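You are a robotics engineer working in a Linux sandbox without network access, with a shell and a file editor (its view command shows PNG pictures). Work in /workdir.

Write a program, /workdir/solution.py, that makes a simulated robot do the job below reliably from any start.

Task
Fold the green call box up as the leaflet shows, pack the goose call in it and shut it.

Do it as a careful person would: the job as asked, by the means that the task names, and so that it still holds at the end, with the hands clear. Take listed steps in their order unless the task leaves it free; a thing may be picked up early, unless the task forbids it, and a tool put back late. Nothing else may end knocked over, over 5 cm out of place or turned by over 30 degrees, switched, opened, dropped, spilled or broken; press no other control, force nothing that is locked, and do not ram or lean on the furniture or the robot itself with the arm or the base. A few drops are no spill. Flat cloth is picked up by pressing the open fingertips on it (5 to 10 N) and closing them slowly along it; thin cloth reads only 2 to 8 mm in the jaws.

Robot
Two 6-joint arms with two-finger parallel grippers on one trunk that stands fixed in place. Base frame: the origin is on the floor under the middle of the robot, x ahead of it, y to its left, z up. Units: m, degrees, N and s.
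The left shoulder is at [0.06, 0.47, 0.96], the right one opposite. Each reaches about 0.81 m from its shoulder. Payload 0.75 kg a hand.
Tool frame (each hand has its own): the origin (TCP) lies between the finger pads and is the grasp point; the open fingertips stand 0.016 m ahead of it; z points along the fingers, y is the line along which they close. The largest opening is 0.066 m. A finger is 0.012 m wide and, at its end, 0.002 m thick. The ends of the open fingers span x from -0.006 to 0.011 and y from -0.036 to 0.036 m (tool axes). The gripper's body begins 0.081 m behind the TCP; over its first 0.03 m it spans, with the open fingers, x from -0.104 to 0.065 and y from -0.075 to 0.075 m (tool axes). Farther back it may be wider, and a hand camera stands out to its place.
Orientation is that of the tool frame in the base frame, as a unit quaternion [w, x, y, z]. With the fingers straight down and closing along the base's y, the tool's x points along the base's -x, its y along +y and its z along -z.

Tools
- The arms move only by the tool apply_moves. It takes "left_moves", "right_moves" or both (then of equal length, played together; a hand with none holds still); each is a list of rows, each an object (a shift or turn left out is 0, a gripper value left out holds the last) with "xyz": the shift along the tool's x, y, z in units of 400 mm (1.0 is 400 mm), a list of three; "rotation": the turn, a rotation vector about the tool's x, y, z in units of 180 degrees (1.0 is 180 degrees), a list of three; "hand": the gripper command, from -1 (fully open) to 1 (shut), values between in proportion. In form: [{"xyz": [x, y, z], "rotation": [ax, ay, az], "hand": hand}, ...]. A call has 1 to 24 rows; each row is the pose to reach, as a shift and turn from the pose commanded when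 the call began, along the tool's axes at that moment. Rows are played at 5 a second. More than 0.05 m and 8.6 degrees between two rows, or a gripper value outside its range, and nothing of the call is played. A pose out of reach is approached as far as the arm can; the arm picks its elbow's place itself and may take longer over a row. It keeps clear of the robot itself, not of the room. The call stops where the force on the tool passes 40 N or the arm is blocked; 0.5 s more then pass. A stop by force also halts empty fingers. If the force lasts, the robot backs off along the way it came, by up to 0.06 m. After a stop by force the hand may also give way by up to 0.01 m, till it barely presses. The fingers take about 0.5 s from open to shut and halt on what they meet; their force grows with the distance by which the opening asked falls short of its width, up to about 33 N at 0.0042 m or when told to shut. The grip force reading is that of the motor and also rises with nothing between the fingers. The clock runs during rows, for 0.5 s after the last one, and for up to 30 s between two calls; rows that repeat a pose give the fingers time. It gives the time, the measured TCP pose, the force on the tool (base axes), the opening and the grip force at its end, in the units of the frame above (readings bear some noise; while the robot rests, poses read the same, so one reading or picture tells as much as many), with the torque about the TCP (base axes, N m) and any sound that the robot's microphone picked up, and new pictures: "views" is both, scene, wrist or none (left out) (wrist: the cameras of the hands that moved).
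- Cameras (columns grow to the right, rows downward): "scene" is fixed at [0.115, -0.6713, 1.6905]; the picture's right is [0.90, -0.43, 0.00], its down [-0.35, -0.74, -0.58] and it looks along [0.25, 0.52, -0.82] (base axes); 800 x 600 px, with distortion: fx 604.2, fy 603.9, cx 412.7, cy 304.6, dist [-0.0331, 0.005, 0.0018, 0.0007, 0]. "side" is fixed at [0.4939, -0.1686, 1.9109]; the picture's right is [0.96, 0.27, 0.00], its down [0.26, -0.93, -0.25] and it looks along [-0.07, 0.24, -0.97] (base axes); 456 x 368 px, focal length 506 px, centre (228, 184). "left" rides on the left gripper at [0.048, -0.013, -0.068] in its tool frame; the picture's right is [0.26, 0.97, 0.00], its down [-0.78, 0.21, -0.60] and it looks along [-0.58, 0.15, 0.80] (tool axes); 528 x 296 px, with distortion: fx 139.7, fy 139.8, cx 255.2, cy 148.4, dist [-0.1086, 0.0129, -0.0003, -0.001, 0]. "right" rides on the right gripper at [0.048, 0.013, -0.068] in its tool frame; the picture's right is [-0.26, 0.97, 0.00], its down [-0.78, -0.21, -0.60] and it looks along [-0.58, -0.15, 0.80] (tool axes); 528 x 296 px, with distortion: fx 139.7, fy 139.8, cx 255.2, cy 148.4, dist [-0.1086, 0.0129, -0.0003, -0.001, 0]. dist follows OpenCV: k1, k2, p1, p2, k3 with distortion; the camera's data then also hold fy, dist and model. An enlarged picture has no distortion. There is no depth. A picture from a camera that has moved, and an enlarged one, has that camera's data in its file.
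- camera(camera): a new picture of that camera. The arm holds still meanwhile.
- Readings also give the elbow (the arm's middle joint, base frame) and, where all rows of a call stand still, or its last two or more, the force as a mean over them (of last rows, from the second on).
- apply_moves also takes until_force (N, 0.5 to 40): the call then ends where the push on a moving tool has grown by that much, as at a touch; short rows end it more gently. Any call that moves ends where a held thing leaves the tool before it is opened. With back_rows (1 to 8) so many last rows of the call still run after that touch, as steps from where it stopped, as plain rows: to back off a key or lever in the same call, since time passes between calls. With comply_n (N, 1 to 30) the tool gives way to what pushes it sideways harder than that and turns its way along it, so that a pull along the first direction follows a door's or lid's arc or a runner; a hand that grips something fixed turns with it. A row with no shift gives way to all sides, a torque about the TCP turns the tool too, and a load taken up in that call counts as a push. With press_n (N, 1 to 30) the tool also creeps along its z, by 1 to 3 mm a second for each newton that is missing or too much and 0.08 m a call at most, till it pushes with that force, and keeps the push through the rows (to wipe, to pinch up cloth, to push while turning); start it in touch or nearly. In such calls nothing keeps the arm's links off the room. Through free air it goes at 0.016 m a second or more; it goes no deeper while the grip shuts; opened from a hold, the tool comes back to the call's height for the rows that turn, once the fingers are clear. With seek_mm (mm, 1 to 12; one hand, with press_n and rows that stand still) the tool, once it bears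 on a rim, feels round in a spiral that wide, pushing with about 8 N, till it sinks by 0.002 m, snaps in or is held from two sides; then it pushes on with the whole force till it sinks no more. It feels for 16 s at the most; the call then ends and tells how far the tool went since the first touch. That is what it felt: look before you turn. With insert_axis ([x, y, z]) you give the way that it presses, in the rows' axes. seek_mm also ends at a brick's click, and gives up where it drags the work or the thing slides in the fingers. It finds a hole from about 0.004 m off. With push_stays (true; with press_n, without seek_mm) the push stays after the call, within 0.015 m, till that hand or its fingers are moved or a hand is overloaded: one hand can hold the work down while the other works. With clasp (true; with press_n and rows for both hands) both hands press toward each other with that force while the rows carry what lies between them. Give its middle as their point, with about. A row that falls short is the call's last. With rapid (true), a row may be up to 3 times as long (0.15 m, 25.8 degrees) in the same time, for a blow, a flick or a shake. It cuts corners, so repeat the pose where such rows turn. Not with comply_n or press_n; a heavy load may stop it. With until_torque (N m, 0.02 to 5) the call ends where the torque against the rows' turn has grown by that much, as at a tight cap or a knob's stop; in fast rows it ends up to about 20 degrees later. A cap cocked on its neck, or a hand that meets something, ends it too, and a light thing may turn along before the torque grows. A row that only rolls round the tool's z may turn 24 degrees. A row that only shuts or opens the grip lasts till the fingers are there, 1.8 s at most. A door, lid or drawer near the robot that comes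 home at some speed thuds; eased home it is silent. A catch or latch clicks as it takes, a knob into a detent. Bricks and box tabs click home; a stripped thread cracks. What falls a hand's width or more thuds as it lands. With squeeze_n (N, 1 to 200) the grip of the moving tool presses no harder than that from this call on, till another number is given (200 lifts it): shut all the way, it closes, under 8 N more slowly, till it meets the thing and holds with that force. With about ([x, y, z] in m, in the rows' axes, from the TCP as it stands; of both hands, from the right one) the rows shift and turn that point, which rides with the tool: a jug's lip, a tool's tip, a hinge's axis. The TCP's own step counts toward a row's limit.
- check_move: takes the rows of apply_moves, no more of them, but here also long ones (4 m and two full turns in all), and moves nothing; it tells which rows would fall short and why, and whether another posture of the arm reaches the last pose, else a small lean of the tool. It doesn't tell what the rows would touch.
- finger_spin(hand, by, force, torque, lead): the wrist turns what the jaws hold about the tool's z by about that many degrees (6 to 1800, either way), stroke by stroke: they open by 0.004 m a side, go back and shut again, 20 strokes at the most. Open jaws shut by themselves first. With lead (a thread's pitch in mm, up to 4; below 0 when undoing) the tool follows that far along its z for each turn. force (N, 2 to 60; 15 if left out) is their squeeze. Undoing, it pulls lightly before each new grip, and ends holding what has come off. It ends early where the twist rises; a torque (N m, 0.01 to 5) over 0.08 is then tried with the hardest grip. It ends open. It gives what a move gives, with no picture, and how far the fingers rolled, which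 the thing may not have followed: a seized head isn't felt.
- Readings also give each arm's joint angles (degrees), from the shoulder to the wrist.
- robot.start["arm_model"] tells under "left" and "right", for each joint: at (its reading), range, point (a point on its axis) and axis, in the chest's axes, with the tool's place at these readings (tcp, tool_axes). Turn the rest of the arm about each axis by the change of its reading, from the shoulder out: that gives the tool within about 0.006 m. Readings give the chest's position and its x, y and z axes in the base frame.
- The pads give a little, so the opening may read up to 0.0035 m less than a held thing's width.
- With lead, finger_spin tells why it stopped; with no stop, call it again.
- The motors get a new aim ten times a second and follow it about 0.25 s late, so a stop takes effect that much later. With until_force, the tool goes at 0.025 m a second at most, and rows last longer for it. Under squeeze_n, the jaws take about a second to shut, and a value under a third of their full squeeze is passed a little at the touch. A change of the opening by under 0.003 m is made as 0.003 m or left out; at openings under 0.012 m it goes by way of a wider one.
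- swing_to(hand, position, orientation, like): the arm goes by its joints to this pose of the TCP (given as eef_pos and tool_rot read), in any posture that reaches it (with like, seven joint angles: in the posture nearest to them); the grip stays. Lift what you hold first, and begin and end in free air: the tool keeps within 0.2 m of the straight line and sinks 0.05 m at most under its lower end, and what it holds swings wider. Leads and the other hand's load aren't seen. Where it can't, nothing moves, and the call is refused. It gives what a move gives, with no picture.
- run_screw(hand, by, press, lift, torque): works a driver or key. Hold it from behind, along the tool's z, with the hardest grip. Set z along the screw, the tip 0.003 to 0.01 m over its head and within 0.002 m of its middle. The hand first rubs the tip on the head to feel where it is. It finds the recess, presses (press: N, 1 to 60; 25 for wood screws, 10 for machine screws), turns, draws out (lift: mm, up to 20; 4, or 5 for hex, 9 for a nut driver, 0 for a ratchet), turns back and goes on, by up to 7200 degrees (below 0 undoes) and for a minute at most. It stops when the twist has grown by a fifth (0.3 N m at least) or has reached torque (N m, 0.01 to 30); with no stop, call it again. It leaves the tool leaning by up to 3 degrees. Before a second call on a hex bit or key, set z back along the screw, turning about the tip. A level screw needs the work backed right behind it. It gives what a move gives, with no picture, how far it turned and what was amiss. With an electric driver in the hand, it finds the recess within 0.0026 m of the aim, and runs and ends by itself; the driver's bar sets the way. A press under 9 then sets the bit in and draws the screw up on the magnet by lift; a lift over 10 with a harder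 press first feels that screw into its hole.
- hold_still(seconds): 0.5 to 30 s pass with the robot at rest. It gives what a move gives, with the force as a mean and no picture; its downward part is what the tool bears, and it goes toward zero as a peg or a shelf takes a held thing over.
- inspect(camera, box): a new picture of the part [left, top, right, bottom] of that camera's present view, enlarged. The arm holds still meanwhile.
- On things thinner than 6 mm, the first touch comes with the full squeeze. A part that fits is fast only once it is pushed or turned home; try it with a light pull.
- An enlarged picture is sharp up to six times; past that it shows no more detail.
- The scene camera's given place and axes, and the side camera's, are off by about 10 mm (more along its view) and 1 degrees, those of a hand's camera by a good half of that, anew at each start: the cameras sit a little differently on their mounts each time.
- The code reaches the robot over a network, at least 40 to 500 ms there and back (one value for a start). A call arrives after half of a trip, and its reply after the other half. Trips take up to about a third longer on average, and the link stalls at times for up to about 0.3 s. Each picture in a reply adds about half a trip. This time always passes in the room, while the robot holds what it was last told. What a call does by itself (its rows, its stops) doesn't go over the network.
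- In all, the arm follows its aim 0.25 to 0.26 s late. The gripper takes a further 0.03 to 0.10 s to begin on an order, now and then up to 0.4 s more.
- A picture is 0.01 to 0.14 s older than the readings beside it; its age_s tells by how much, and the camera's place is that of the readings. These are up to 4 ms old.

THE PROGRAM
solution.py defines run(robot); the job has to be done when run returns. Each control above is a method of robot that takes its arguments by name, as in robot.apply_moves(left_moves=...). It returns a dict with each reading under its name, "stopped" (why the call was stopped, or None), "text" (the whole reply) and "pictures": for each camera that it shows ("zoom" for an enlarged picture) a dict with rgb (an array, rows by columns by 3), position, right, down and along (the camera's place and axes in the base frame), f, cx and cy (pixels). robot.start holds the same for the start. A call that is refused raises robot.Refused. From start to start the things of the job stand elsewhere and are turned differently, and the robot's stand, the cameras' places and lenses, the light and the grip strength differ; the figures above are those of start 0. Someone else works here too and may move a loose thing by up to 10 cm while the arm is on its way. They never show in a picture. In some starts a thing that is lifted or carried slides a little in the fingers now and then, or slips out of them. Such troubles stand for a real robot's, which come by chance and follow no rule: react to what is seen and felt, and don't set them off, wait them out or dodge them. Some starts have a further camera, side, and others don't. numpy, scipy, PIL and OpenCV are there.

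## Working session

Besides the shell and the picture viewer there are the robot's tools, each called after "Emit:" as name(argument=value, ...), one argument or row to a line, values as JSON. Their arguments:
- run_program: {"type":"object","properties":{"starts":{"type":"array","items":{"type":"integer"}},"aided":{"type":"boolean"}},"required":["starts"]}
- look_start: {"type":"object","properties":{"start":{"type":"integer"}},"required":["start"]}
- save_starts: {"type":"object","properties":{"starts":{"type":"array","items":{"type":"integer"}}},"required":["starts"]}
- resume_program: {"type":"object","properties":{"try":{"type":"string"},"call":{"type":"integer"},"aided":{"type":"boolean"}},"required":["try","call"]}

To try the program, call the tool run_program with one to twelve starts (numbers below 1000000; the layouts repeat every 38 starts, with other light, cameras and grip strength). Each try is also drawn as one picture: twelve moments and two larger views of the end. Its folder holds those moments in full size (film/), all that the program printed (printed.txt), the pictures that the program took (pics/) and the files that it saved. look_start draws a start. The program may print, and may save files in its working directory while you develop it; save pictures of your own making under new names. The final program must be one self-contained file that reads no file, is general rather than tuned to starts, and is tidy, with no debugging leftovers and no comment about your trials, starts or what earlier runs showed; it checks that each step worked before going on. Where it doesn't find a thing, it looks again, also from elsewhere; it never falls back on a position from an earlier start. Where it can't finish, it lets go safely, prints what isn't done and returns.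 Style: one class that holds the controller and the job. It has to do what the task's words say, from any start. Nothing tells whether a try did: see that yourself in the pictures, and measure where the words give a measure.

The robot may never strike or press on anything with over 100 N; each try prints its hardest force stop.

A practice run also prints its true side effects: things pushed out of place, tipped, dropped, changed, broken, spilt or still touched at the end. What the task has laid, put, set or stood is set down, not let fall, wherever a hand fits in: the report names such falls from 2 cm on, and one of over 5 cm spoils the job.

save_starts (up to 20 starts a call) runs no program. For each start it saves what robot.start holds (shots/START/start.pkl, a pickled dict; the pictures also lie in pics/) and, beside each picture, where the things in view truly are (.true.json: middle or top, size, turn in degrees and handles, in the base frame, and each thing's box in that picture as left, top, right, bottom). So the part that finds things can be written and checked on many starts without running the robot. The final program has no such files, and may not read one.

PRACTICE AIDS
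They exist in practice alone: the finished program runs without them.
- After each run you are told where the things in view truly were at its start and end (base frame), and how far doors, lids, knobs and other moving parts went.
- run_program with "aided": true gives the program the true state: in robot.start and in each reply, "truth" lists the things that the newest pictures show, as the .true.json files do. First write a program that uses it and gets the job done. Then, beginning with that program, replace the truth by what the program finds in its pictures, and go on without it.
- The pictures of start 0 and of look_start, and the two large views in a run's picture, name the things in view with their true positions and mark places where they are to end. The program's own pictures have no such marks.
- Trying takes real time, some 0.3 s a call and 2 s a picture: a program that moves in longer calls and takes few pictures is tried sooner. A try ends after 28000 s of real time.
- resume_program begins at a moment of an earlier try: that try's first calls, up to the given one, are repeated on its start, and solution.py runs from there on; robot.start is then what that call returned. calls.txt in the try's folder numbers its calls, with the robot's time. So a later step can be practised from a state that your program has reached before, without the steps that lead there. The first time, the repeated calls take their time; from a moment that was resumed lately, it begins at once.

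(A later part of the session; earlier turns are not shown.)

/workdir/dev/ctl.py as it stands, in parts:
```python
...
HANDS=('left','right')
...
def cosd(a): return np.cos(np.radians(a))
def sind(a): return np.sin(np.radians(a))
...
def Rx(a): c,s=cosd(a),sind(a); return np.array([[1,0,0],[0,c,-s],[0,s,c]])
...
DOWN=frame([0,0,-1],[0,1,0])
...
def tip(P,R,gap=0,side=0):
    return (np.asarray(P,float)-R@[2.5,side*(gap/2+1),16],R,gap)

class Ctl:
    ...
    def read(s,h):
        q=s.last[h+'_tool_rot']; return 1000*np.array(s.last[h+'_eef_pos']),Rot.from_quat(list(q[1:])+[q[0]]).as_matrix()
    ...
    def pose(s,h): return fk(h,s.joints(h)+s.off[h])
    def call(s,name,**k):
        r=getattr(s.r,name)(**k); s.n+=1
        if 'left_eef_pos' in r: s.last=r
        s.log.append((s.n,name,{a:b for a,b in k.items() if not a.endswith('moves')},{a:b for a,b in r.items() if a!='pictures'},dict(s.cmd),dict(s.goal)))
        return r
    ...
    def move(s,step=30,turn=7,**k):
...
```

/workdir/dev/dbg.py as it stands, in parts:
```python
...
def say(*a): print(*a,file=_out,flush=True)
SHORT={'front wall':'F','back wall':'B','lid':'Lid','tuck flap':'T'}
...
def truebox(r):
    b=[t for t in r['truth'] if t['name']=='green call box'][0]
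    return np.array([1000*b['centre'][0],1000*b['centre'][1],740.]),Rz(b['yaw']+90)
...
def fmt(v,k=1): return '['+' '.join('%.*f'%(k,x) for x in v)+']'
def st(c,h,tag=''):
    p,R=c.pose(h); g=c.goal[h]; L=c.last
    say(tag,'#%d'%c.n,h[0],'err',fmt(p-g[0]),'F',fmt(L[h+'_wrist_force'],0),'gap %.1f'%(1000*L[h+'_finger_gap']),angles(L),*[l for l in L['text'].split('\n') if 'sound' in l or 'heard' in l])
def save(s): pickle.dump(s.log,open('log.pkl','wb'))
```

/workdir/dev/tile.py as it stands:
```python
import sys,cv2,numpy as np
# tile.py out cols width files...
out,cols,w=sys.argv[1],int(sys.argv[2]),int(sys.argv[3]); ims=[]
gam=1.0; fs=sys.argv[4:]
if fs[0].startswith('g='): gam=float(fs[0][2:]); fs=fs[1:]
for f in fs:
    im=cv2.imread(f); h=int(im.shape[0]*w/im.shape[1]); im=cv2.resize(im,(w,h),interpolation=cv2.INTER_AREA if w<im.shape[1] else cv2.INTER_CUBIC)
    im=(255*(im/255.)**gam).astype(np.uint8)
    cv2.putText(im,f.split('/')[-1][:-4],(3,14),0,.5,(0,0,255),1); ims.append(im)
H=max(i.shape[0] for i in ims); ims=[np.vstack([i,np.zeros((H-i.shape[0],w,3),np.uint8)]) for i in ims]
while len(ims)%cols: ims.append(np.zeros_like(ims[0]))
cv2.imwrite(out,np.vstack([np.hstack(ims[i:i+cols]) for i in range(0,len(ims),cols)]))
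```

Emit:
run_program(
  starts=[8],
  aided=true,
)

```text
start 8: the program ran to its end; ended at 59 s after 41 calls; force stops 0; side effects: call box is still touched; picture: runs/007_start8/film.png
truly, at the start (base frame, m): green call box middle [0.348, 0.035, 0.741], turned -90.0 degrees; goose call middle [0.434, -0.28, 0.756], turned -23.0 degrees; green call box inside top [0.352, 0.035, 0.743], turned -90.0 degrees; green call box left outer wall middle [0.348, 0.164, 0.741], turned to -0.0 degrees (shut 90.0, open 0.0); green call box left front ear middle [0.267, 0.153, 0.741], turned to -0.0 degrees (shut 90.0, open 0.0); green call box left wall top middle [0.348, 0.198, 0.741], turned to -0.0 degrees (shut 90.0, open 0.0); green call box left back ear middle [0.428, 0.152, 0.741], turned to 0.0 degrees (shut 90.0, open 0.0); green call box front wall middle [0.266, 0.035, 0.741], turned to 0.0 degrees (shut 90.0, open 0.0); green call box left inner wall middle [0.348, 0.231, 0.741], turned to -0.0 degrees (shut 90.0, open 0.0); green call box right inner wall middle [0.347, -0.161, 0.741], turned to -0.0 degrees (shut 90.0, open 0.0); green call box right wall top middle [0.347, -0.128, 0.741], turned to -0.0 degrees (shut 90.0, open 0.0); green call box back wall middle [0.43, 0.035, 0.741], turned to -0.0 degrees (shut 90.0, open 0.0); green call box right outer wall middle [0.347, -0.094, 0.741], turned to -0.0 degrees (shut 90.0, open 0.0); green call box right front ear middle [0.267, -0.082, 0.741], turned to -0.0 degrees (shut 90.0, open 0.0); green call box left lid wing middle [0.51, 0.144, 0.741], turned to 0.0 degrees (shut 90.0, open 0.0); green call box right back ear middle [0.428, -0.083, 0.741], turned to 0.0 degrees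 (shut 90.0, open 0.0)
truly, at the end (base frame, m): green call box middle [0.349, 0.036, 0.741], turned -90.0 degrees; goose call middle [0.434, -0.28, 0.756], turned -23.0 degrees; green call box inside top [0.353, 0.036, 0.743], turned -90.0 degrees; green call box back wall middle [0.431, 0.036, 0.741], turned to 0.0 degrees (shut 90.0, open 0.0); green call box front wall middle [0.267, 0.037, 0.741], turned to 0.0 degrees (shut 90.0, open 0.0); green call box right outer wall middle [0.348, -0.093, 0.741], turned to 0.0 degrees (shut 90.0, open 0.0); green call box left outer wall middle [0.349, 0.165, 0.741], turned to 0.0 degrees (shut 90.0, open 0.0); green call box right back ear middle [0.429, -0.081, 0.742], turned to 0.0 degrees (shut 90.0, open 0.0); green call box right front ear middle [0.268, -0.081, 0.742], turned to 0.0 degrees (shut 90.0, open 0.0); green call box left back ear middle [0.43, 0.154, 0.741], turned to 0.0 degrees (shut 90.0, open 0.0); green call box left front ear middle [0.269, 0.154, 0.742], turned to 0.0 degrees (shut 90.0, open 0.0); green call box lid middle [0.511, 0.036, 0.741], turned to -0.0 degrees (shut 90.0, open 0.0); green call box right wall top middle [0.348, -0.126, 0.742], turned to -0.0 degrees (shut 90.0, open 0.0); green call box left inner wall middle [0.35, 0.232, 0.742], turned to 0.5 degrees (shut 90.0, open 0.0); green call box left wall top middle [0.349, 0.199, 0.742], turned to 0.3 degrees (shut 90.0, open 0.0); green call box right lid wing middle [0.511, -0.074, 0.741], turned to -0.0 degrees (shut 90.0, open 0.0)
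truly, parts that move: green call box left outer wall turns from 90 (shut) to 0 (open) degrees: -0 at the start, -0 to 5.8 on the way, 0 at the end; green call box left front ear turns from 90 (shut) to 0 (open) degrees: -0 at the start, -0 to -0 on the way, 0 at the end; green call box left wall top turns from 90 (shut) to 0 (open) degrees: -0 at the start, -0 to 4.1 on the way, 0.3 at the end; green call box left back ear turns from 90 (shut) to 0 (open) degrees: 0 at the start, 0 to 0 on the way, 0 at the end; green call box front wall turns from 90 (shut) to 0 (open) degrees: 0 at the start, 0 to 0 on the way, 0 at the end; green call box left inner wall turns from 90 (shut) to 0 (open) degrees: -0 at the start, -0 to 3.7 on the way, 0.5 at the end; green call box right inner wall turns from 90 (shut) to 0 (open) degrees: -0 at the start, -0 to -0 on the way, -0 at the end; green call box right wall top turns from 90 (shut) to 0 (open) degrees: -0 at the start, -0 to -0 on the way, -0 at the end
```

```bash
cd /workdir; R=$(ls -d runs/* | tail -1); cat $R/out.txt; python3 dev/tile.py out/a.png 3 528 g=0.7 $(ls $R/pics/*.png | grep -v 000_)
```

```text
 #3 r err [-1.3 -0.2 -1.8] F [1 2 4] gap 0.0  | 348 35 741 0
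 #6 r err [-2.0 -1.0 -1.7] F [12 17 -7] gap 0.0  | 348 35 741 0
6 #7 r err [0.9 2.0 0.7] F [-7 -11 4] gap 0.0  | 348 35 741 0
3 #8 r err [-0.0 -1.0 -1.3] F [2 5 5] gap 0.0  | 348 35 741 0
0 #9 r err [1.8 1.5 1.6] F [-9 -14 5] gap 0.0  | 348 36 742 0
-3 #10 r err [2.5 2.5 4.4] F [7 8 10] gap 0.0  | 348 36 741 0
-6 #11 r err [2.4 2.5 7.3] F [-1 -2 14] gap 0.0  | 348 36 741 0
 #12 l err [-0.2 -1.0 2.1] F [2 0 4] gap 29.8  | 348 36 741 0
 #15 l err [-0.6 -0.7 1.3] F [-8 4 4] gap 29.8  | 348 36 741 0
4 #16 l err [0.3 0.2 -0.3] F [-5 2 6] gap 29.8  | 348 36 741 0
2 #17 l err [0.9 0.2 -0.2] F [-5 4 5] gap 29.8  | 348 36 741 0
1 #18 l err [0.6 0.6 -1.1] F [-2 1 3] gap 29.8  | 348 36 741 0
0 #19 l err [0.6 0.6 -0.1] F [-3 2 6] gap 29.6  | 348 36 741 0
-1 #20 l err [0.6 0.6 0.9] F [-5 2 7] gap 29.6  | 348 36 741 0
227 #22 l err [-0.0 1.0 -0.0] F [-8 5 4] gap 29.8  | 348 36 741 0
225 #23 l err [0.2 -0.1 0.3] F [-6 5 7] gap 30.0  | 348 36 741 0
223 #24 l err [1.9 2.1 -0.0] F [-10 6 6] gap 30.0  | 348 36 741 0
221 #25 l err [2.0 3.7 0.1] F [-9 8 11] gap 30.4  | 349 36 741 0
2 #27 l err [2.0 4.6 -1.4] F [2 3 -9] gap 30.4 Lo=1 | 349 36 741 0
4 #28 l err [2.2 4.5 -1.7] F [1 3 -9] gap 30.2 Li=1 Lo=2 Lt=1 | 349 36 741 0
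7 #30 l err [2.3 4.6 -1.3] F [0 3 -9] gap 30.2 Li=2 Lo=4 Lt=3 | 349 36 741 0
10 #31 l err [2.5 4.4 0.3] F [-3 4 -6] gap 30.2 Li=4 Lo=6 Lt=4 | 349 36 741 0
15 #32 l err [-0.3 0.8 -0.3] F [-1 1 -8] gap 29.8  | 349 36 741 0
20 #33 l err [0.4 0.2 -0.5] F [-1 1 -9] gap 29.8  | 349 36 741 0
30 #35 l err [0.3 0.9 0.6] F [-1 0 -8] gap 29.8  | 349 36 741 0
40 #36 l err [1.3 0.6 1.2] F [-1 0 -9] gap 29.8  | 349 36 741 0
50 #37 l err [0.4 0.5 1.4] F [0 0 -8] gap 29.8  | 349 36 741 0
60 #38 l err [0.9 1.8 -0.1] F [-9 6 0] gap 29.8  | 349 36 741 0
rel #40 l err [0.8 -1.1 1.5] F [11 -4 -3] gap 29.8  | 349 36 741 0
5s #41 l err [-0.7 -0.7 1.2] F [8 -3 -3] gap 29.8  | 349 36 741 0
```

View /workdir/out/a.png

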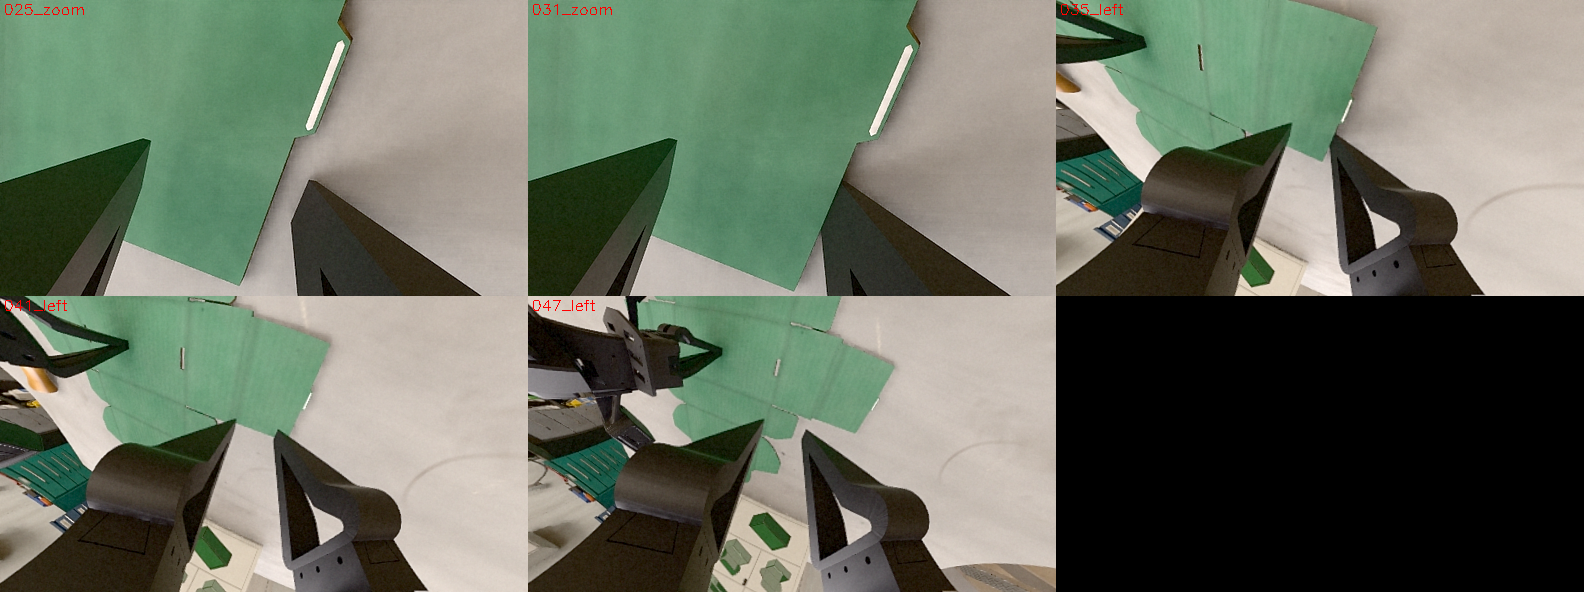

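```bash
cd /workdir; cat >> dev/dbg.py <<'E'
def angles(r):
    T={t['name']:t for t in r.get('truth',[])}
    o=' '.join('%s=%.1f'%(SHORT[n[15:]],t['now']) for n,t in sorted(T.items()) if 'now' in t and abs(t['now'])>.15)
    b=T.get('green call box')
    if b: o+=' | %d %d %d %d'%(*np.round(1000*np.array(b['centre'])),b['yaw']+90)+(' tilt %s'%b['tilt'] if b['tilt'] else '')
    return o
def chain(r,a='left'):
    T={t['name'][15:]:t.get('now') for t in r.get('truth',[])}
    A=np.cumsum([T.get(a+' '+n) or 0 for n in('outer wall','wall top','inner wall')]); L=np.array([61,6.8,58.2])
    return np.array([98.3+L@cosd(A),1.5+L@sind(A)]),A[-1]
E
cat > dev/e5.py <<'E'
def run(robot):
    c=Ctl(robot); o,B=truebox(robot.start); t0=time.time()
    c.off={'left':np.array([1.16,.55,-.64,-2.62,.07,.9]),'right':np.array([.42,.36,-.42,-1.25,-.12,-2.7])}
    W=lambda u,v,w:o+B@np.array([u,v,w])
    for h in HANDS: c.cmd[h]=c.read(h); c.goal[h]=c.pose(h)+(30,)
    say(angles(c.last))
    def tp():
        p,R=c.pose('left'); return B.T@(p+R@[2.5,500*c.last['left_finger_gap'],16]-o)
    for tilt in (10,25):
        Rl=B@Rx(-tilt)@DOWN; g=30
        c.move(left=[tip(W(25,235,130),Rl,g,1),tip(W(25,230,10),Rl,g,1)]); c.call('camera',camera='left'); o,B=truebox(c.last)
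        c.move(left=[tip(W(25,230,-1.5),Rl,g,1)],step=3); st(c,'left',fmt(tp()))
        for v in (225,222,219):
            c.move(left=[tip(W(25,v,-1.5),Rl,g,1)],step=2); st(c,'left',fmt(tp()))
        c.call('inspect',camera='left',box=[220,110,310,160])
        for w in (3,8,14,20,26,32,38,44,52,60):
            v=98+np.sqrt(121**2-w*w*1.35)
            c.move(left=[tip(W(25,v,w),Rl,g,1)],step=3); e,a=chain(c.last); st(c,'left',fmt(tp())+fmt(e))
            if w in(14,32): c.call('inspect',camera='left',box=[200,100,330,173])
            if w>10 and e[1]<w-8: break
        c.move(left=[tip(W(25,250,w+30),Rl,g,1)]); st(c,'left','rel'); say(time.time()-t0)
    save(c)
E
cat dev/ctl.py dev/dbg.py dev/e5.py > solution.py
```

```text
(no output)
```

Emit:
resume_program(
  try="007_start8",
  call=41,
  aided=true,
)

```text
start 8: the program ran to its end; ended at 87 s after 24 calls; force stops 0; side effects: call box is still touched; picture: runs/008_start8/film.png
truly, at the start (base frame, m): green call box middle [0.348, 0.035, 0.741], turned -90.0 degrees; goose call middle [0.434, -0.28, 0.756], turned -23.0 degrees; green call box inside top [0.352, 0.035, 0.743], turned -90.0 degrees; green call box left outer wall middle [0.348, 0.164, 0.741], turned to -0.0 degrees (shut 90.0, open 0.0); green call box left front ear middle [0.267, 0.153, 0.741], turned to -0.0 degrees (shut 90.0, open 0.0); green call box left wall top middle [0.348, 0.198, 0.741], turned to -0.0 degrees (shut 90.0, open 0.0); green call box left back ear middle [0.428, 0.152, 0.741], turned to 0.0 degrees (shut 90.0, open 0.0); green call box front wall middle [0.266, 0.035, 0.741], turned to 0.0 degrees (shut 90.0, open 0.0); green call box left inner wall middle [0.348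, 0.231, 0.741], turned to -0.0 degrees (shut 90.0, open 0.0); green call box right inner wall middle [0.347, -0.161, 0.741], turned to -0.0 degrees (shut 90.0, open 0.0); green call box right wall top middle [0.347, -0.128, 0.741], turned to -0.0 degrees (shut 90.0, open 0.0); green call box back wall middle [0.43, 0.035, 0.741], turned to -0.0 degrees (shut 90.0, open 0.0); green call box right outer wall middle [0.347, -0.094, 0.741], turned to -0.0 degrees (shut 90.0, open 0.0); green call box right front ear middle [0.267, -0.082, 0.741], turned to -0.0 degrees (shut 90.0, open 0.0); green call box left lid wing middle [0.51, 0.144, 0.741], turned to 0.0 degrees (shut 90.0, open 0.0); green call box right back ear middle [0.428, -0.083, 0.741], turned to 0.0 degrees (shut 90.0, open 0.0)
truly, at the end (base frame, m): green call box middle [0.349, 0.037, 0.741], turned -90.0 degrees; goose call middle [0.434, -0.28, 0.756], turned -23.0 degrees; green call box inside top [0.353, 0.037, 0.743], turned -90.0 degrees; green call box back wall middle [0.431, 0.036, 0.741], turned to 0.0 degrees (shut 90.0, open 0.0); green call box front wall middle [0.267, 0.037, 0.742], turned to 0.0 degrees (shut 90.0, open 0.0); green call box left inner wall middle [0.35, 0.232, 0.742], turned to 0.5 degrees (shut 90.0, open 0.0); green call box left wall top middle [0.35, 0.199, 0.742], turned to 0.3 degrees (shut 90.0, open 0.0); green call box right outer wall middle [0.348, -0.092, 0.741], turned to 0.0 degrees (shut 90.0, open 0.0); green call box left outer wall middle [0.349, 0.166, 0.741], turned to 0.0 degrees (shut 90.0, open 0.0); green call box right back ear middle [0.429, -0.081, 0.742], turned to 0.0 degrees (shut 90.0, open 0.0); green call box right front ear middle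 [0.268, -0.081, 0.742], turned to 0.0 degrees (shut 90.0, open 0.0); green call box left back ear middle [0.43, 0.154, 0.741], turned to 0.0 degrees (shut 90.0, open 0.0); green call box left front ear middle [0.269, 0.154, 0.742], turned to 0.0 degrees (shut 90.0, open 0.0); green call box lid middle [0.511, 0.036, 0.741], turned to -0.0 degrees (shut 90.0, open 0.0); green call box right wall top middle [0.348, -0.126, 0.742], turned to -0.0 degrees (shut 90.0, open 0.0); green call box right lid wing middle [0.511, -0.074, 0.741], turned to -0.0 degrees (shut 90.0, open 0.0)
truly, parts that move: green call box left outer wall turns from 90 (shut) to 0 (open) degrees: -0 at the start, -0 to 5.8 on the way, 0 at the end; green call box left front ear turns from 90 (shut) to 0 (open) degrees: -0 at the start, -0 to -0 on the way, 0 at the end; green call box left wall top turns from 90 (shut) to 0 (open) degrees: -0 at the start, -0 to 4.1 on the way, 0.3 at the end; green call box left back ear turns from 90 (shut) to 0 (open) degrees: 0 at the start, 0 to 0 on the way, 0 at the end; green call box front wall turns from 90 (shut) to 0 (open) degrees: 0 at the start, 0 to 0 on the way, 0 at the end; green call box left inner wall turns from 90 (shut) to 0 (open) degrees: -0 at the start, -0 to 3.7 on the way, 0.5 at the end; green call box right inner wall turns from 90 (shut) to 0 (open) degrees: -0 at the start, -0 to -0 on the way, -0 at the end; green call box right wall top turns from 90 (shut) to 0 (open) degrees: -0 at the start, -0 to -0 on the way, -0 at the end
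```

```bash
cd /workdir; R=$(ls -d runs/* | tail -1); cat $R/out.txt; python3 dev/tile.py out/a.png 3 528 g=0.7 $(ls $R/pics/*zoom.png | grep -v 000_ | tail -6)
```

```text
Li=0.5 Lt=0.3 | 349 36 741 0
[30.6 227.2 7.0] #3 l err [5.1 -1.6 8.4] F [4 -1 4] gap 29.8 Li=0.5 Lt=0.3 | 349 36 741 0
[29.6 224.2 6.6] #4 l err [4.2 0.3 8.0] F [-9 5 2] gap 29.8 Li=0.5 Lt=0.3 | 349 36 741 0
[29.5 220.2 6.0] #5 l err [4.1 -0.7 7.4] F [-7 6 4] gap 29.8 Li=0.5 Lt=0.3 | 349 36 741 0
[28.9 218.0 5.5] #6 l err [3.5 0.1 6.9] F [-9 5 2] gap 29.8 Li=0.5 Lt=0.3 | 349 36 741 0
[29.2 216.2 10.8][224.3 2.3] #8 l err [3.7 -1.6 7.7] F [-1 -0 -8] gap 29.8 Li=0.5 Lt=0.3 | 349 36 741 0
[29.2 216.7 16.5][224.3 2.3] #9 l err [3.8 -0.8 8.4] F [-2 0 -9] gap 29.8 Li=0.5 Lt=0.3 | 349 36 741 0
[30.3 216.8 23.5][224.3 2.3] #10 l err [4.8 0.1 9.4] F [0 -1 -8] gap 29.8 Li=0.5 Lt=0.3 | 349 36 741 0
rel #12 l err [4.2 -2.3 6.9] F [9 -5 -6] gap 29.8 Li=0.5 Lt=0.3 | 349 37 741 0
21.30975604057312
[30.4 228.5 6.3] #15 l err [5.0 -0.4 7.4] F [1 -0 5] gap 29.8 Li=0.5 Lt=0.3 | 349 37 741 0
[29.9 223.4 5.7] #16 l err [4.6 -0.3 6.8] F [-8 4 6] gap 29.8 Li=0.5 Lt=0.3 | 349 37 741 0
[29.4 220.7 6.0] #17 l err [3.9 -0.2 7.1] F [-8 4 4] gap 29.8 Li=0.5 Lt=0.3 | 349 37 741 0
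[29.8 218.3 5.9] #18 l err [4.3 0.5 7.1] F [-8 4 4] gap 29.8 Li=0.5 Lt=0.3 | 349 37 741 0
[29.9 217.1 10.6][224.3 2.3] #20 l err [4.4 -0.7 7.2] F [0 1 -9] gap 29.8 Li=0.5 Lt=0.3 | 349 37 741 0
[29.1 217.4 16.5][224.3 2.3] #21 l err [3.7 -0.0 8.1] F [5 -3 -8] gap 29.8 Li=0.5 Lt=0.3 | 349 37 741 0
[29.9 216.8 21.9][224.3 2.3] #22 l err [4.4 0.1 7.5] F [-2 1 -9] gap 29.8 Li=0.5 Lt=0.3 | 349 37 741 0
rel #24 l err [5.2 -0.6 8.3] F [8 -4 -6] gap 29.8 Li=0.5 Lt=0.3 | 349 37 741 0
42.953850984573364
```

```bash
cd /workdir; cat > dev/mk.py <<'E'
import sys,pickle,base64,zlib,glob,os
# mk.py exp.py [run call]
src=''.join(open('dev/'+f).read() for f in('ctl.py','dbg.py'))
if len(sys.argv)>2:
    run=glob.glob('runs/'+sys.argv[2]+'*')[0]; L=pickle.load(open(run+'/log.pkl','rb')); l=[l for l in L if l[0]==int(sys.argv[3])][0]
    S=dict(cmd=l[4],goal=l[5],n=l[0]); 
    if len(l)>6: S.update(l[6])
    src+='STATE=%r\n'%base64.b64encode(zlib.compress(pickle.dumps(S))).decode()
else: src+='STATE=None\n'
src+='''
def restore(c):
    import base64,zlib
    if STATE: c.__dict__.update(pickle.loads(zlib.decompress(base64.b64decode(STATE))))
'''
open('solution.py','w').write(src+open('dev/'+sys.argv[1]).read())
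E
sed -i 's/dict(s.cmd),dict(s.goal)))/dict(s.cmd),dict(s.goal),dict(way=dict(s.way),off=dict(s.off))))/' dev/ctl.py
sed -i 's/    for h in HANDS: c.cmd\[h\]=c.read(h).*/    restore(c)/' dev/e5.py; python3 dev/mk.py e5.py 007 41
```

```text
(no output)
```

Emit:
resume_program(
  try="007_start8",
  call=41,
  aided=true,
)

```text
start 8: the program ran to its end; ended at 97 s after 31 calls; force stops 0; side effects: call box is still touched; picture: runs/009_start8/film.png
truly, at the start (base frame, m): green call box middle [0.348, 0.035, 0.741], turned -90.0 degrees; goose call middle [0.434, -0.28, 0.756], turned -23.0 degrees; green call box inside top [0.352, 0.035, 0.743], turned -90.0 degrees; green call box left outer wall middle [0.348, 0.164, 0.741], turned to -0.0 degrees (shut 90.0, open 0.0); green call box left front ear middle [0.267, 0.153, 0.741], turned to -0.0 degrees (shut 90.0, open 0.0); green call box left wall top middle [0.348, 0.198, 0.741], turned to -0.0 degrees (shut 90.0, open 0.0); green call box left back ear middle [0.428, 0.152, 0.741], turned to 0.0 degrees (shut 90.0, open 0.0); green call box front wall middle [0.266, 0.035, 0.741], turned to 0.0 degrees (shut 90.0, open 0.0); green call box left inner wall middle [0.348, 0.231, 0.741], turned to -0.0 degrees (shut 90.0, open 0.0); green call box right inner wall middle [0.347, -0.161, 0.741], turned to -0.0 degrees (shut 90.0, open 0.0); green call box right wall top middle [0.347, -0.128, 0.741], turned to -0.0 degrees (shut 90.0, open 0.0); green call box back wall middle [0.43, 0.035, 0.741], turned to -0.0 degrees (shut 90.0, open 0.0); green call box right outer wall middle [0.347, -0.094, 0.741], turned to -0.0 degrees (shut 90.0, open 0.0); green call box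 right front ear middle [0.267, -0.082, 0.741], turned to -0.0 degrees (shut 90.0, open 0.0); green call box left lid wing middle [0.51, 0.144, 0.741], turned to 0.0 degrees (shut 90.0, open 0.0); green call box right back ear middle [0.428, -0.083, 0.741], turned to 0.0 degrees (shut 90.0, open 0.0)
truly, at the end (base frame, m): green call box middle [0.35, 0.036, 0.741], turned -91.0 degrees; goose call middle [0.434, -0.28, 0.756], turned -23.0 degrees; green call box inside top [0.354, 0.036, 0.743], turned -91.0 degrees; green call box back wall middle [0.432, 0.035, 0.741], turned to 0.0 degrees (shut 90.0, open 0.0); green call box left inner wall middle [0.352, 0.232, 0.743], turned to 0.8 degrees (shut 90.0, open 0.0); green call box front wall middle [0.268, 0.037, 0.742], turned to 0.1 degrees (shut 90.0, open 0.0); green call box left wall top middle [0.352, 0.199, 0.742], turned to 1.0 degrees (shut 90.0, open 0.0); green call box right outer wall middle [0.348, -0.093, 0.742], turned to 0.2 degrees (shut 90.0, open 0.0); green call box left outer wall middle [0.351, 0.165, 0.742], turned to 0.5 degrees (shut 90.0, open 0.0); green call box right back ear middle [0.428, -0.083, 0.742], turned to 0.0 degrees (shut 90.0, open 0.0); green call box left back ear middle [0.432, 0.152, 0.742], turned to 0.0 degrees (shut 90.0, open 0.0); green call box right front ear middle [0.267, -0.08, 0.742], turned to 0.0 degrees (shut 90.0, open 0.0); green call box left front ear middle [0.271, 0.155, 0.742], turned to 0.0 degrees (shut 90.0, open 0.0); green call box lid middle [0.512, 0.034, 0.742], turned to -0.0 degrees (shut 90.0, open 0.0); green call box right wall top middle [0.347, -0.127, 0.742], turned to -0.0 degrees (shut 90.0, open 0.0); green call box right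 lid wing middle [0.51, -0.076, 0.742], turned to -0.0 degrees (shut 90.0, open 0.0)
truly, parts that move: green call box left outer wall turns from 90 (shut) to 0 (open) degrees: -0 at the start, -0 to 10.3 on the way, 0.5 at the end; green call box left front ear turns from 90 (shut) to 0 (open) degrees: -0 at the start, -0 to -0 on the way, 0 at the end; green call box left wall top turns from 90 (shut) to 0 (open) degrees: -0 at the start, -0.7 to 10.6 on the way, 1 at the end; green call box left back ear turns from 90 (shut) to 0 (open) degrees: 0 at the start, 0 to 0 on the way, 0 at the end; green call box front wall turns from 90 (shut) to 0 (open) degrees: 0 at the start, 0 to 0.1 on the way, 0.1 at the end; green call box left inner wall turns from 90 (shut) to 0 (open) degrees: -0 at the start, -0.7 to 9.9 on the way, 0.8 at the end; green call box right inner wall turns from 90 (shut) to 0 (open) degrees: -0 at the start, -0 to -0 on the way, -0 at the end; green call box right wall top turns from 90 (shut) to 0 (open) degrees: -0 at the start, -0 to -0 on the way, -0 at the end
```

```bash
cd /workdir; R=$(ls -d runs/* | tail -1); cat $R/out.txt; python3 dev/tile.py out/a.png 3 528 g=0.7 $(ls $R/pics/*zoom.png | grep -v 000_ | tail -6); head -3 $R/calls.txt; tail -1 $R/calls.txt
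```

```text
Li=0.5 Lt=0.3 | 349 36 741 0
[25.4 228.6 -0.2] #44 l err [0.4 -0.4 1.2] F [3 -0 9] gap 30.0 Li=0.5 Lt=0.3 | 349 36 741 0
[25.3 228.7 -0.2] #45 l err [0.6 4.5 1.1] F [-11 8 8] gap 30.2 Li=0.5 Lt=0.3 | 349 36 741 0
[26.0 227.5 -0.0] #46 l err [1.4 6.3 1.3] F [-12 10 13] gap 30.4 Li=0.5 Lt=0.3 | 349 36 741 0
[26.4 225.7 -0.0] #47 l err [1.8 7.4 1.3] F [-8 8 10] gap 30.4 Li=0.5 Lt=0.3 | 349 36 741 0
[26.6 224.2 1.7][224.3 3.9] #49 l err [1.8 5.9 -1.6] F [-2 3 -10] gap 30.2 Li=0.5 Lo=0.7 Lt=0.3 | 349 36 741 0
[26.7 223.6 6.9][224.0 9.3] #50 l err [1.9 5.7 -1.4] F [-1 3 -8] gap 30.2 Li=0.8 Lo=2.6 Lt=1.1 | 349 36 741 0
[26.3 223.0 14.1][223.4 15.5] #51 l err [1.5 5.8 -0.2] F [2 3 -7] gap 30.4 Li=2.4 Lo=3.9 Lt=2.7 | 349 36 741 0
[26.5 222.5 18.9][222.6 20.7] #53 l err [1.7 6.5 -1.4] F [-2 3 -9] gap 30.2 Li=3.5 Lo=5.1 Lt=4.0 | 349 36 741 0
[27.1 221.0 24.6][221.3 26.2] #54 l err [2.4 6.6 -1.6] F [-0 4 -9] gap 30.2 Li=5.0 Lo=6.2 Lt=5.5 | 349 36 741 -1
[27.9 219.3 30.7][219.6 32.2] #55 l err [3.2 6.9 -1.5] F [-2 5 -8] gap 30.2 Li=6.8 Lo=7.3 Lt=7.3 Ro=0.2 | 349 36 741 -1
[28.5 217.0 37.6][217.4 38.7] #57 l err [3.7 7.2 -0.6] F [-0 3 -9] gap 30.2 Li=8.0 Lo=9.2 Lt=8.6 Ro=0.2 | 350 36 741 -1
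[28.4 214.0 43.5][214.7 44.6] #58 l err [3.6 7.2 -0.8] F [-0 4 -7] gap 30.2 Li=9.9 Lo=10.3 Lt=10.6 Ro=0.2 | 350 36 741 -1
[24.9 202.5 52.5][224.3 1.5] #59 l err [-0.1 0.7 0.3] F [-0 1 -8] gap 29.8 Li=-0.7 Lo=0.7 Lt=-0.7 Ro=0.2 | 350 36 741 -1
rel #60 l err [0.9 0.4 -0.6] F [9 -6 -6] gap 29.8 Li=-0.7 Lo=0.7 Lt=-0.7 Ro=0.2 | 350 36 741 -1
34.77540421485901
[25.3 228.6 0.5] #63 l err [0.5 -0.3 1.6] F [-8 4 13] gap 29.8 Li=-0.7 Lo=0.7 Lt=-0.6 Ro=0.2 | 350 36 741 -1
[25.6 228.4 0.4] #64 l err [0.9 4.4 1.4] F [-13 10 16] gap 29.8 Li=-0.7 Lo=0.7 Lt=-0.6 Ro=0.2 | 350 36 741 -1
[27.1 226.2 0.4] #65 l err [2.5 5.2 1.4] F [-13 9 13] gap 30.0 Li=-0.7 Lo=0.7 Lt=-0.6 Ro=0.2 | 350 36 741 -1
[27.7 225.1 0.6] #66 l err [3.1 7.1 1.6] F [-10 12 16] gap 30.0 Li=-0.7 Lo=0.7 Lt=-0.6 Ro=0.2 | 350 36 741 -1
[28.5 223.5 3.0][224.3 3.7] #68 l err [3.6 5.2 -0.4] F [1 3 -9] gap 30.2 Li=-0.3 Lo=1.2 Ro=0.2 | 350 36 741 -1
[24.0 220.0 8.0][224.2 4.5] #69 l err [-0.8 2.3 -0.6] F [3 -3 -9] gap 29.8 Li=0.8 Lo=0.5 Lt=1.0 Ro=0.2 | 350 36 741 -1
[24.2 217.6 14.8][224.2 4.5] #70 l err [-0.7 0.7 0.3] F [6 -3 -8] gap 29.8 Li=0.8 Lo=0.5 Lt=1.0 Ro=0.2 | 350 36 741 -1
rel #72 l err [2.2 0.1 -0.4] F [10 -4 -7] gap 29.8 Li=0.8 Lo=0.5 Lt=1.0 Ro=0.2 | 350 36 741 -1
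57.648218870162964
1 1.5 s swing_to
2 2.9 s swing_to
3 7.2 s apply_moves
72 96.7 s apply_moves
```

```bash
cd /workdir; cat > dev/e6.py <<'E'
def run(robot):
    c=Ctl(robot); restore(c); o,B=truebox(robot.start); t0=time.time()
    W=lambda u,v,w:o+B@np.array([u,v,w])
    def tp():
        p,R=c.pose('left'); return B.T@(p+R@[2.5,500*c.last['left_finger_gap'],16]-o)
    Rr=B@Rx(20)@DOWN
    c.move(right=[tip(W(0,0,20),Rr),tip(W(0,-45,20),Rr),tip(W(0,-45,-5),Rr)],step=12); st(c,'right')
    Rl=B@Rx(-40)@DOWN; g=30
    c.move(left=[tip(W(25,233,10),Rl,g,1)]); c.call('camera',camera='left'); o,B=truebox(c.last)
    c.move(left=[tip(W(25,231,.5),Rl,g,1)],step=3); st(c,'left',fmt(tp()))
    for v,w in ((224,.5),(219,.5),(214,2),(208,8)):
        c.move(left=[tip(W(25,v,w),Rl,g,1)],step=2); st(c,'left',fmt(tp()))
    c.call('inspect',camera='left',box=[200,100,330,173])
    P=lambda a,r=108:tip(W(25,98+r*cosd(a),r*sind(a)),Rl,g,1)
    for a in (10,15,20,25,30,40,50,40,30,20,10,30,50,70,90,80,70,60,50,40,30,20,60,90,105,120,105,90,80,70,60,50,40):
        c.move(left=[P(a,108-a/8)],step=8); st(c,'left',a)
        if a in (90,): c.call('camera',camera='left')
    c.call('hold_still',seconds=10); st(c,'left','10s')
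    save(c)
E
python3 dev/mk.py e6.py 009 72
```

```text
(no output)
```

Emit:
resume_program(
  try="009_start8",
  call=72,
  aided=true,
)

```text
start 8: the program ran to its end; ended at 177 s after 46 calls; force stops 0; side effects: call box is still touched; call box left inner is still touched; picture: runs/010_start8/film.png
truly, at the start (base frame, m): green call box middle [0.348, 0.035, 0.741], turned -90.0 degrees; goose call middle [0.434, -0.28, 0.756], turned -23.0 degrees; green call box inside top [0.352, 0.035, 0.743], turned -90.0 degrees; green call box left outer wall middle [0.348, 0.164, 0.741], turned to -0.0 degrees (shut 90.0, open 0.0); green call box left front ear middle [0.267, 0.153, 0.741], turned to -0.0 degrees (shut 90.0, open 0.0); green call box left wall top middle [0.348, 0.198, 0.741], turned to -0.0 degrees (shut 90.0, open 0.0); green call box left back ear middle [0.428, 0.152, 0.741], turned to 0.0 degrees (shut 90.0, open 0.0); green call box front wall middle [0.266, 0.035, 0.741], turned to 0.0 degrees (shut 90.0, open 0.0); green call box left inner wall middle [0.348, 0.231, 0.741], turned to -0.0 degrees (shut 90.0, open 0.0); green call box right inner wall middle [0.347, -0.161, 0.741], turned to -0.0 degrees (shut 90.0, open 0.0); green call box right wall top middle [0.347, -0.128, 0.741], turned to -0.0 degrees (shut 90.0, open 0.0); green call box back wall middle [0.43, 0.035, 0.741], turned to -0.0 degrees (shut 90.0, open 0.0); green call box right outer wall middle [0.347, -0.094, 0.741], turned to -0.0 degrees (shut 90.0, open 0.0); green call box right front ear middle [0.267, -0.082, 0.741], turned to -0.0 degrees (shut 90.0, open 0.0); green call box left lid wing middle [0.51, 0.144, 0.741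], turned to 0.0 degrees (shut 90.0, open 0.0); green call box right back ear middle [0.428, -0.083, 0.741], turned to 0.0 degrees (shut 90.0, open 0.0)
truly, at the end (base frame, m): green call box middle [0.353, 0.041, 0.741], turned -91.0 degrees; goose call middle [0.434, -0.28, 0.756], turned -23.0 degrees; green call box inside top [0.357, 0.041, 0.743], turned -91.0 degrees; green call box left inner wall middle [0.356, 0.195, 0.821], turned to 0.6 degrees (shut 90.0, open 0.0); green call box left wall top middle [0.356, 0.177, 0.794], turned to 0.9 degrees (shut 90.0, open 0.0); green call box right outer wall middle [0.35, -0.088, 0.742], turned to 0.1 degrees (shut 90.0, open 0.0); green call box left outer wall middle [0.355, 0.157, 0.766], turned to 54.4 degrees (shut 90.0, open 0.0); green call box back wall middle [0.435, 0.039, 0.741], turned to 0.0 degrees (shut 90.0, open 0.0); green call box front wall middle [0.271, 0.043, 0.742], turned to 0.0 degrees (shut 90.0, open 0.0); green call box right back ear middle [0.431, -0.078, 0.742], turned to 0.0 degrees (shut 90.0, open 0.0); green call box right front ear middle [0.27, -0.075, 0.742], turned to 0.0 degrees (shut 90.0, open 0.0); green call box right wall top middle [0.349, -0.122, 0.742], turned to -0.0 degrees (shut 90.0, open 0.0); green call box left back ear middle [0.436, 0.157, 0.742], turned to 0.0 degrees (shut 90.0, open 0.0); green call box left front ear middle [0.275, 0.16, 0.742], turned to 0.0 degrees (shut 90.0, open 0.0); green call box right inner wall middle [0.348, -0.155, 0.742], turned to -0.0 degrees (shut 90.0, open 0.0); green call box lid middle [0.515, 0.037, 0.742], turned to -0.0 degrees (shut 90.0, open 0.0)
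truly, parts that move: green call box left outer wall turns from 90 (shut) to 0 (open) degrees: -0 at the start, -0 to 123.6 on the way, 54.4 at the end; green call box left front ear turns from 90 (shut) to 0 (open) degrees: -0 at the start, -0 to -0 on the way, 0 at the end; green call box left wall top turns from 90 (shut) to 0 (open) degrees: -0 at the start, -4 to 10.6 on the way, 0.9 at the end; green call box left back ear turns from 90 (shut) to 0 (open) degrees: 0 at the start, 0 to 0 on the way, 0 at the end; green call box front wall turns from 90 (shut) to 0 (open) degrees: 0 at the start, 0 to 0.1 on the way, 0 at the end; green call box left inner wall turns from 90 (shut) to 0 (open) degrees: -0 at the start, -5.7 to 9.9 on the way, 0.6 at the end; green call box right inner wall turns from 90 (shut) to 0 (open) degrees: -0 at the start, -0 to -0 on the way, -0 at the end; green call box right wall top turns from 90 (shut) to 0 (open) degrees: -0 at the start, -0 to -0 on the way, -0 at the end
```

```bash
cd /workdir; R=$(ls -d runs/* | tail -1); cat $R/out.txt | sed 's/gap [0-9.]*//'
```

```text
 #73 r err [3.1 3.4 6.7] F [-7 -12 12]  Li=0.8 Lt=1.0 | 351 39 741 -1
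[24.7 229.8 0.9] #76 l err [-0.2 -0.3 -0.4] F [-8 2 10]  Li=0.8 Lt=1.0 | 351 40 741 -1
[26.5 227.5 1.3] #77 l err [1.7 4.5 -0.0] F [-8 9 15]  Li=0.8 Lt=1.0 | 351 40 741 -1
[27.7 225.3 1.0] #78 l err [3.0 7.1 -0.2] F [-7 5 5]  Li=0.8 Lt=1.0 | 351 40 741 -1
[25.7 215.7 2.6] #79 l err [0.7 2.4 -0.1] F [1 2 -7]  Li=1.5 Lo=3.9 Lt=1.8 | 351 40 741 -1
[24.7 210.1 7.4] #80 l err [-0.1 2.7 -1.2] F [-0 2 -8]  Li=3.0 Lo=6.6 Lt=3.5 | 352 40 741 -1
10 #82 l err [1.1 4.6 -0.1] F [-1 2 -8]  Li=5.9 Lo=9.0 Lt=6.5 | 352 40 741 -1
15 #83 l err [0.5 1.8 0.0] F [-1 1 -9]  Li=6.4 Lo=13.5 Lt=7.3 | 352 40 741 -1
20 #84 l err [0.2 2.3 -0.2] F [0 1 -10]  Li=7.2 Lo=16.7 Lt=8.2 | 352 40 741 -1
25 #85 l err [0.4 3.0 -1.7] F [-2 1 -9]  Li=7.9 Lo=19.4 Lt=8.8 | 352 40 741 -1
30 #86 l err [0.5 2.7 -0.7] F [-1 2 -10]  Li=7.9 Lo=24.2 Lt=8.8 | 352 40 741 -1
40 #87 l err [0.8 3.4 -1.0] F [-1 1 -9]  Li=7.6 Lo=33.2 Lt=8.6 | 352 40 741 -1
50 #88 l err [1.1 2.8 -0.9] F [-1 2 -8]  Li=7.4 Lo=43.6 Lt=8.3 | 352 40 741 -1
40 #89 l err [0.9 0.5 -0.6] F [2 -0 5]  Li=4.8 Lo=37.2 Lt=5.4 | 352 40 741 -1
30 #90 l err [0.2 -0.0 -0.1] F [2 -0 4]  Li=3.9 Lo=29.7 Lt=4.2 | 352 40 741 -1
20 #91 l err [0.6 -0.3 -0.4] F [3 0 4]  Li=2.4 Lo=23.0 Lt=2.5 | 352 40 741 -1
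10 #92 l err [0.6 -0.0 0.2] F [2 -1 5]  Li=1.4 Lo=18.4 Lt=1.3 | 352 40 741 -1
30 #93 l err [-0.2 1.4 -0.7] F [-1 1 -9]  Li=2.4 Lo=30.5 Lt=2.9 | 352 40 741 -1
50 #94 l err [-0.1 2.4 0.3] F [-1 1 -9]  Li=3.9 Lo=47.1 Lt=4.8 | 352 41 741 -1
70 #95 l err [1.6 2.9 0.7] F [-1 1 -8]  Li=4.0 Lo=66.6 Lt=5.0 | 352 41 741 -1
90 #96 l err [1.5 1.6 0.1] F [-6 4 3]  Li=3.8 Lo=87.8 Lt=4.7 | 352 41 741 -1
80 #98 l err [0.0 0.8 0.3] F [10 -6 -5]  Li=3.7 Lo=78.5 Lt=4.2 | 352 41 741 -1
70 #99 l err [0.1 -0.1 1.0] F [10 -6 -6]  Li=3.1 Lo=69.5 Lt=3.5 | 352 41 741 -1
60 #100 l err [-0.5 -0.4 1.4] F [10 -6 -6]  Li=2.5 Lo=60.3 Lt=2.7 | 352 41 741 -1
50 #101 l err [-0.3 -0.2 -0.4] F [3 -1 3]  Li=1.8 Lo=50.0 Lt=1.9 | 352 41 741 -1
40 #102 l err [0.9 -0.8 -0.9] F [2 -2 6]  Li=1.4 Lo=43.1 Lt=1.4 | 353 41 741 -1
30 #103 l err [1.4 1.2 0.6] F [3 -1 5]  Li=1.4 Lo=43.1 Lt=1.4 | 353 41 741 -1
20 #104 l err [-0.0 -0.1 0.7] F [2 -1 4]  Li=0.9 Lo=35.3 Lt=0.7 | 353 41 741 -1
60 #105 l err [-0.3 2.4 0.6] F [-1 1 -9]  Li=0.9 Lo=59.9 Lt=0.9 | 353 41 741 -1
90 #106 l err [0.3 2.0 -1.3] F [-8 6 2]  Li=1.8 Lo=89.2 Lt=2.6 | 353 41 741 -1
105 #108 l err [0.8 1.8 -1.3] F [-8 7 3]  Li=1.9 Lo=104.8 Lt=2.7 | 353 41 741 -1
120 #109 l err [2.0 1.5 0.6] F [-7 8 4]  Li=-5.7 Lo=123.6 Lt=-4.0 | 353 41 741 -1
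105 #110 l err [-0.8 1.2 -1.1] F [9 -6 -6]  Li=0.6 Lo=106.0 Lt=1.0 | 353 41 741 -1
90 #111 l err [0.4 -0.0 -0.3] F [10 -7 -6]  Li=0.6 Lo=91.4 Lt=1.0 | 353 41 741 -1
80 #113 l err [-0.8 0.2 0.4] F [11 -6 -6]  Li=0.6 Lo=81.4 Lt=1.0 | 353 41 741 -1
70 #114 l err [0.1 -0.4 0.4] F [11 -6 -6]  Li=0.6 Lo=71.5 Lt=1.0 | 353 41 741 -1
60 #115 l err [-0.5 0.2 0.5] F [10 -4 -5]  Li=0.6 Lo=61.2 Lt=1.0 | 353 41 741 -1
50 #116 l err [-2.3 -0.2 0.0] F [3 -2 5]  Li=0.6 Lo=61.1 Lt=1.0 | 353 41 741 -1
40 #117 l err [0.6 0.2 -0.2] F [3 -1 5]  Li=0.6 Lo=55.2 Lt=0.9 | 353 41 741 -1
10s #118 l err [-0.5 1.1 -1.8] F [0 1 3]  Li=0.6 Lo=54.4 Lt=0.9 | 353 41 741 -1
```

```bash
cd /workdir; cat > dev/e7.py <<'E'
def run(robot):
    c=Ctl(robot); restore(c); o,B=truebox(robot.start); t0=time.time()
    W=lambda u,v,w:o+B@np.array([u,v,w])
    Rr=B@Rx(25)@DOWN; Rl=B@Rx(-40)@DOWN
    c.move(right=[tip(W(0,-45,20),Rr),tip(W(110,-70,20),Rr),tip(W(110,-70,-2),Rr)],left=[tip(W(25,225,110),Rl,30,1),tip(W(0,225,110),Rl,0,1)]); st(c,'left','free')
    P=lambda a,r=108:tip(W(0,98+r*cosd(a)+3*sind(a),1.5+r*sind(a)-3*cosd(a)),Rl,0,0)
    c.move(left=[P(45,115),P(70,100),P(90,60),P(105,50),P(120,50)],step=15); st(c,'left',120)
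    c.call('camera',camera='left')
    c.call('hold_still',seconds=15); st(c,'left','15s')
    back=[P(100,50),P(90,70),P(70,110),P(50,125),P(45,135)]
    c.move(left=back,step=15); st(c,'left','rel')
    c.call('hold_still',seconds=5); st(c,'left','5s')
    c.move(left=[P(70,100),P(90,60),P(105,50),P(120,50),P(135,50),P(150,50)],step=15); st(c,'left',150)
    c.move(left=[P(120,50)]+back,step=15); st(c,'left','rel')
    c.move(left=[P(70,100),P(90,60),P(105,50),P(120,50),P(135,50),P(150,50),P(165,50)],step=15); st(c,'left',165)
    for a in (172,178,184): c.move(left=[P(a,50)],step=4); st(c,'left',a)
    c.call('camera',camera='left')
    c.move(left=[P(150,50),P(120,50)]+back,step=15); st(c,'left','rel')
    c.call('hold_still',seconds=10); st(c,'left','10s')
    save(c)
E
python3 dev/mk.py e7.py 010 118
```

```text
(no output)
```

Emit:
resume_program(
  try="010_start8",
  call=118,
  aided=true,
)

```text
start 8: the program ran to its end; ended at 240 s after 15 calls; force stops 1, the hardest at 40 N; side effects: call box back is still touched; picture: runs/011_start8/film.png
truly, at the start (base frame, m): green call box middle [0.348, 0.035, 0.741], turned -90.0 degrees; goose call middle [0.434, -0.28, 0.756], turned -23.0 degrees; green call box inside top [0.352, 0.035, 0.743], turned -90.0 degrees; green call box left outer wall middle [0.348, 0.164, 0.741], turned to -0.0 degrees (shut 90.0, open 0.0); green call box left front ear middle [0.267, 0.153, 0.741], turned to -0.0 degrees (shut 90.0, open 0.0); green call box left wall top middle [0.348, 0.198, 0.741], turned to -0.0 degrees (shut 90.0, open 0.0); green call box left back ear middle [0.428, 0.152, 0.741], turned to 0.0 degrees (shut 90.0, open 0.0); green call box front wall middle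 [0.266, 0.035, 0.741], turned to 0.0 degrees (shut 90.0, open 0.0); green call box left inner wall middle [0.348, 0.231, 0.741], turned to -0.0 degrees (shut 90.0, open 0.0); green call box right inner wall middle [0.347, -0.161, 0.741], turned to -0.0 degrees (shut 90.0, open 0.0); green call box right wall top middle [0.347, -0.128, 0.741], turned to -0.0 degrees (shut 90.0, open 0.0); green call box back wall middle [0.43, 0.035, 0.741], turned to -0.0 degrees (shut 90.0, open 0.0); green call box right outer wall middle [0.347, -0.094, 0.741], turned to -0.0 degrees (shut 90.0, open 0.0); green call box right front ear middle [0.267, -0.082, 0.741], turned to -0.0 degrees (shut 90.0, open 0.0); green call box left lid wing middle [0.51, 0.144, 0.741], turned to 0.0 degrees (shut 90.0, open 0.0); green call box right back ear middle [0.428, -0.083, 0.741], turned to 0.0 degrees (shut 90.0, open 0.0)
truly, at the end (base frame, m): green call box middle [0.367, 0.015, 0.742], turned -87.0 degrees; goose call middle [0.434, -0.28, 0.756], turned -23.0 degrees; green call box inside top [0.371, 0.015, 0.743], turned -87.0 degrees; green call box right back ear middle [0.455, -0.098, 0.742], turned to 0.7 degrees (shut 90.0, open 0.0); green call box back wall middle [0.449, 0.02, 0.741], turned to -0.0 degrees (shut 90.0, open 0.0); green call box right lid wing middle [0.536, -0.084, 0.742], turned to 0.5 degrees (shut 90.0, open 0.0); green call box lid middle [0.529, 0.025, 0.742], turned to 0.1 degrees (shut 90.0, open 0.0); green call box left inner wall middle [0.361, 0.125, 0.838], turned to 0.4 degrees (shut 90.0, open 0.0); green call box right outer wall middle [0.375, -0.114, 0.742], turned to 0.3 degrees (shut 90.0, open 0.0); green call box left wall top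 middle [0.361, 0.121, 0.806], turned to -0.1 degrees (shut 90.0, open 0.0); green call box right wall top middle [0.377, -0.148, 0.742], turned to -0.0 degrees (shut 90.0, open 0.0); green call box tuck flap middle [0.606, 0.029, 0.742], turned to 0.0 degrees (shut 90.0, open 0.0); green call box left outer wall middle [0.361, 0.117, 0.772], turned to 82.6 degrees (shut 90.0, open 0.0); green call box right inner wall middle [0.379, -0.181, 0.742], turned to -0.0 degrees (shut 90.0, open 0.0); green call box left back ear middle [0.441, 0.137, 0.742], turned to 1.0 degrees (shut 90.0, open 0.0); green call box left front ear middle [0.28, 0.127, 0.742], turned to 0.3 degrees (shut 90.0, open 0.0)
truly, parts that move: green call box left outer wall turns from 90 (shut) to 0 (open) degrees: -0 at the start, -0 to 142.5 on the way, 82.6 at the end; green call box left front ear turns from 90 (shut) to 0 (open) degrees: -0 at the start, -0 to 0.3 on the way, 0.3 at the end; green call box left wall top turns from 90 (shut) to 0 (open) degrees: -0 at the start, -4 to 8.8 on the way, -0.1 at the end; green call box left back ear turns from 90 (shut) to 0 (open) degrees: 0 at the start, 0 to 1 on the way, 1 at the end; green call box front wall turns from 90 (shut) to 0 (open) degrees: 0 at the start, 0 to 0.1 on the way, 0 at the end; green call box left inner wall turns from 90 (shut) to 0 (open) degrees: -0 at the start, -5.7 to 7.9 on the way, 0.4 at the end; green call box right inner wall turns from 90 (shut) to 0 (open) degrees: -0 at the start, -0 to -0 on the way, -0 at the end; green call box right wall top turns from 90 (shut) to 0 (open) degrees: -0 at the start, -0 to -0 on the way, -0 at the end
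```

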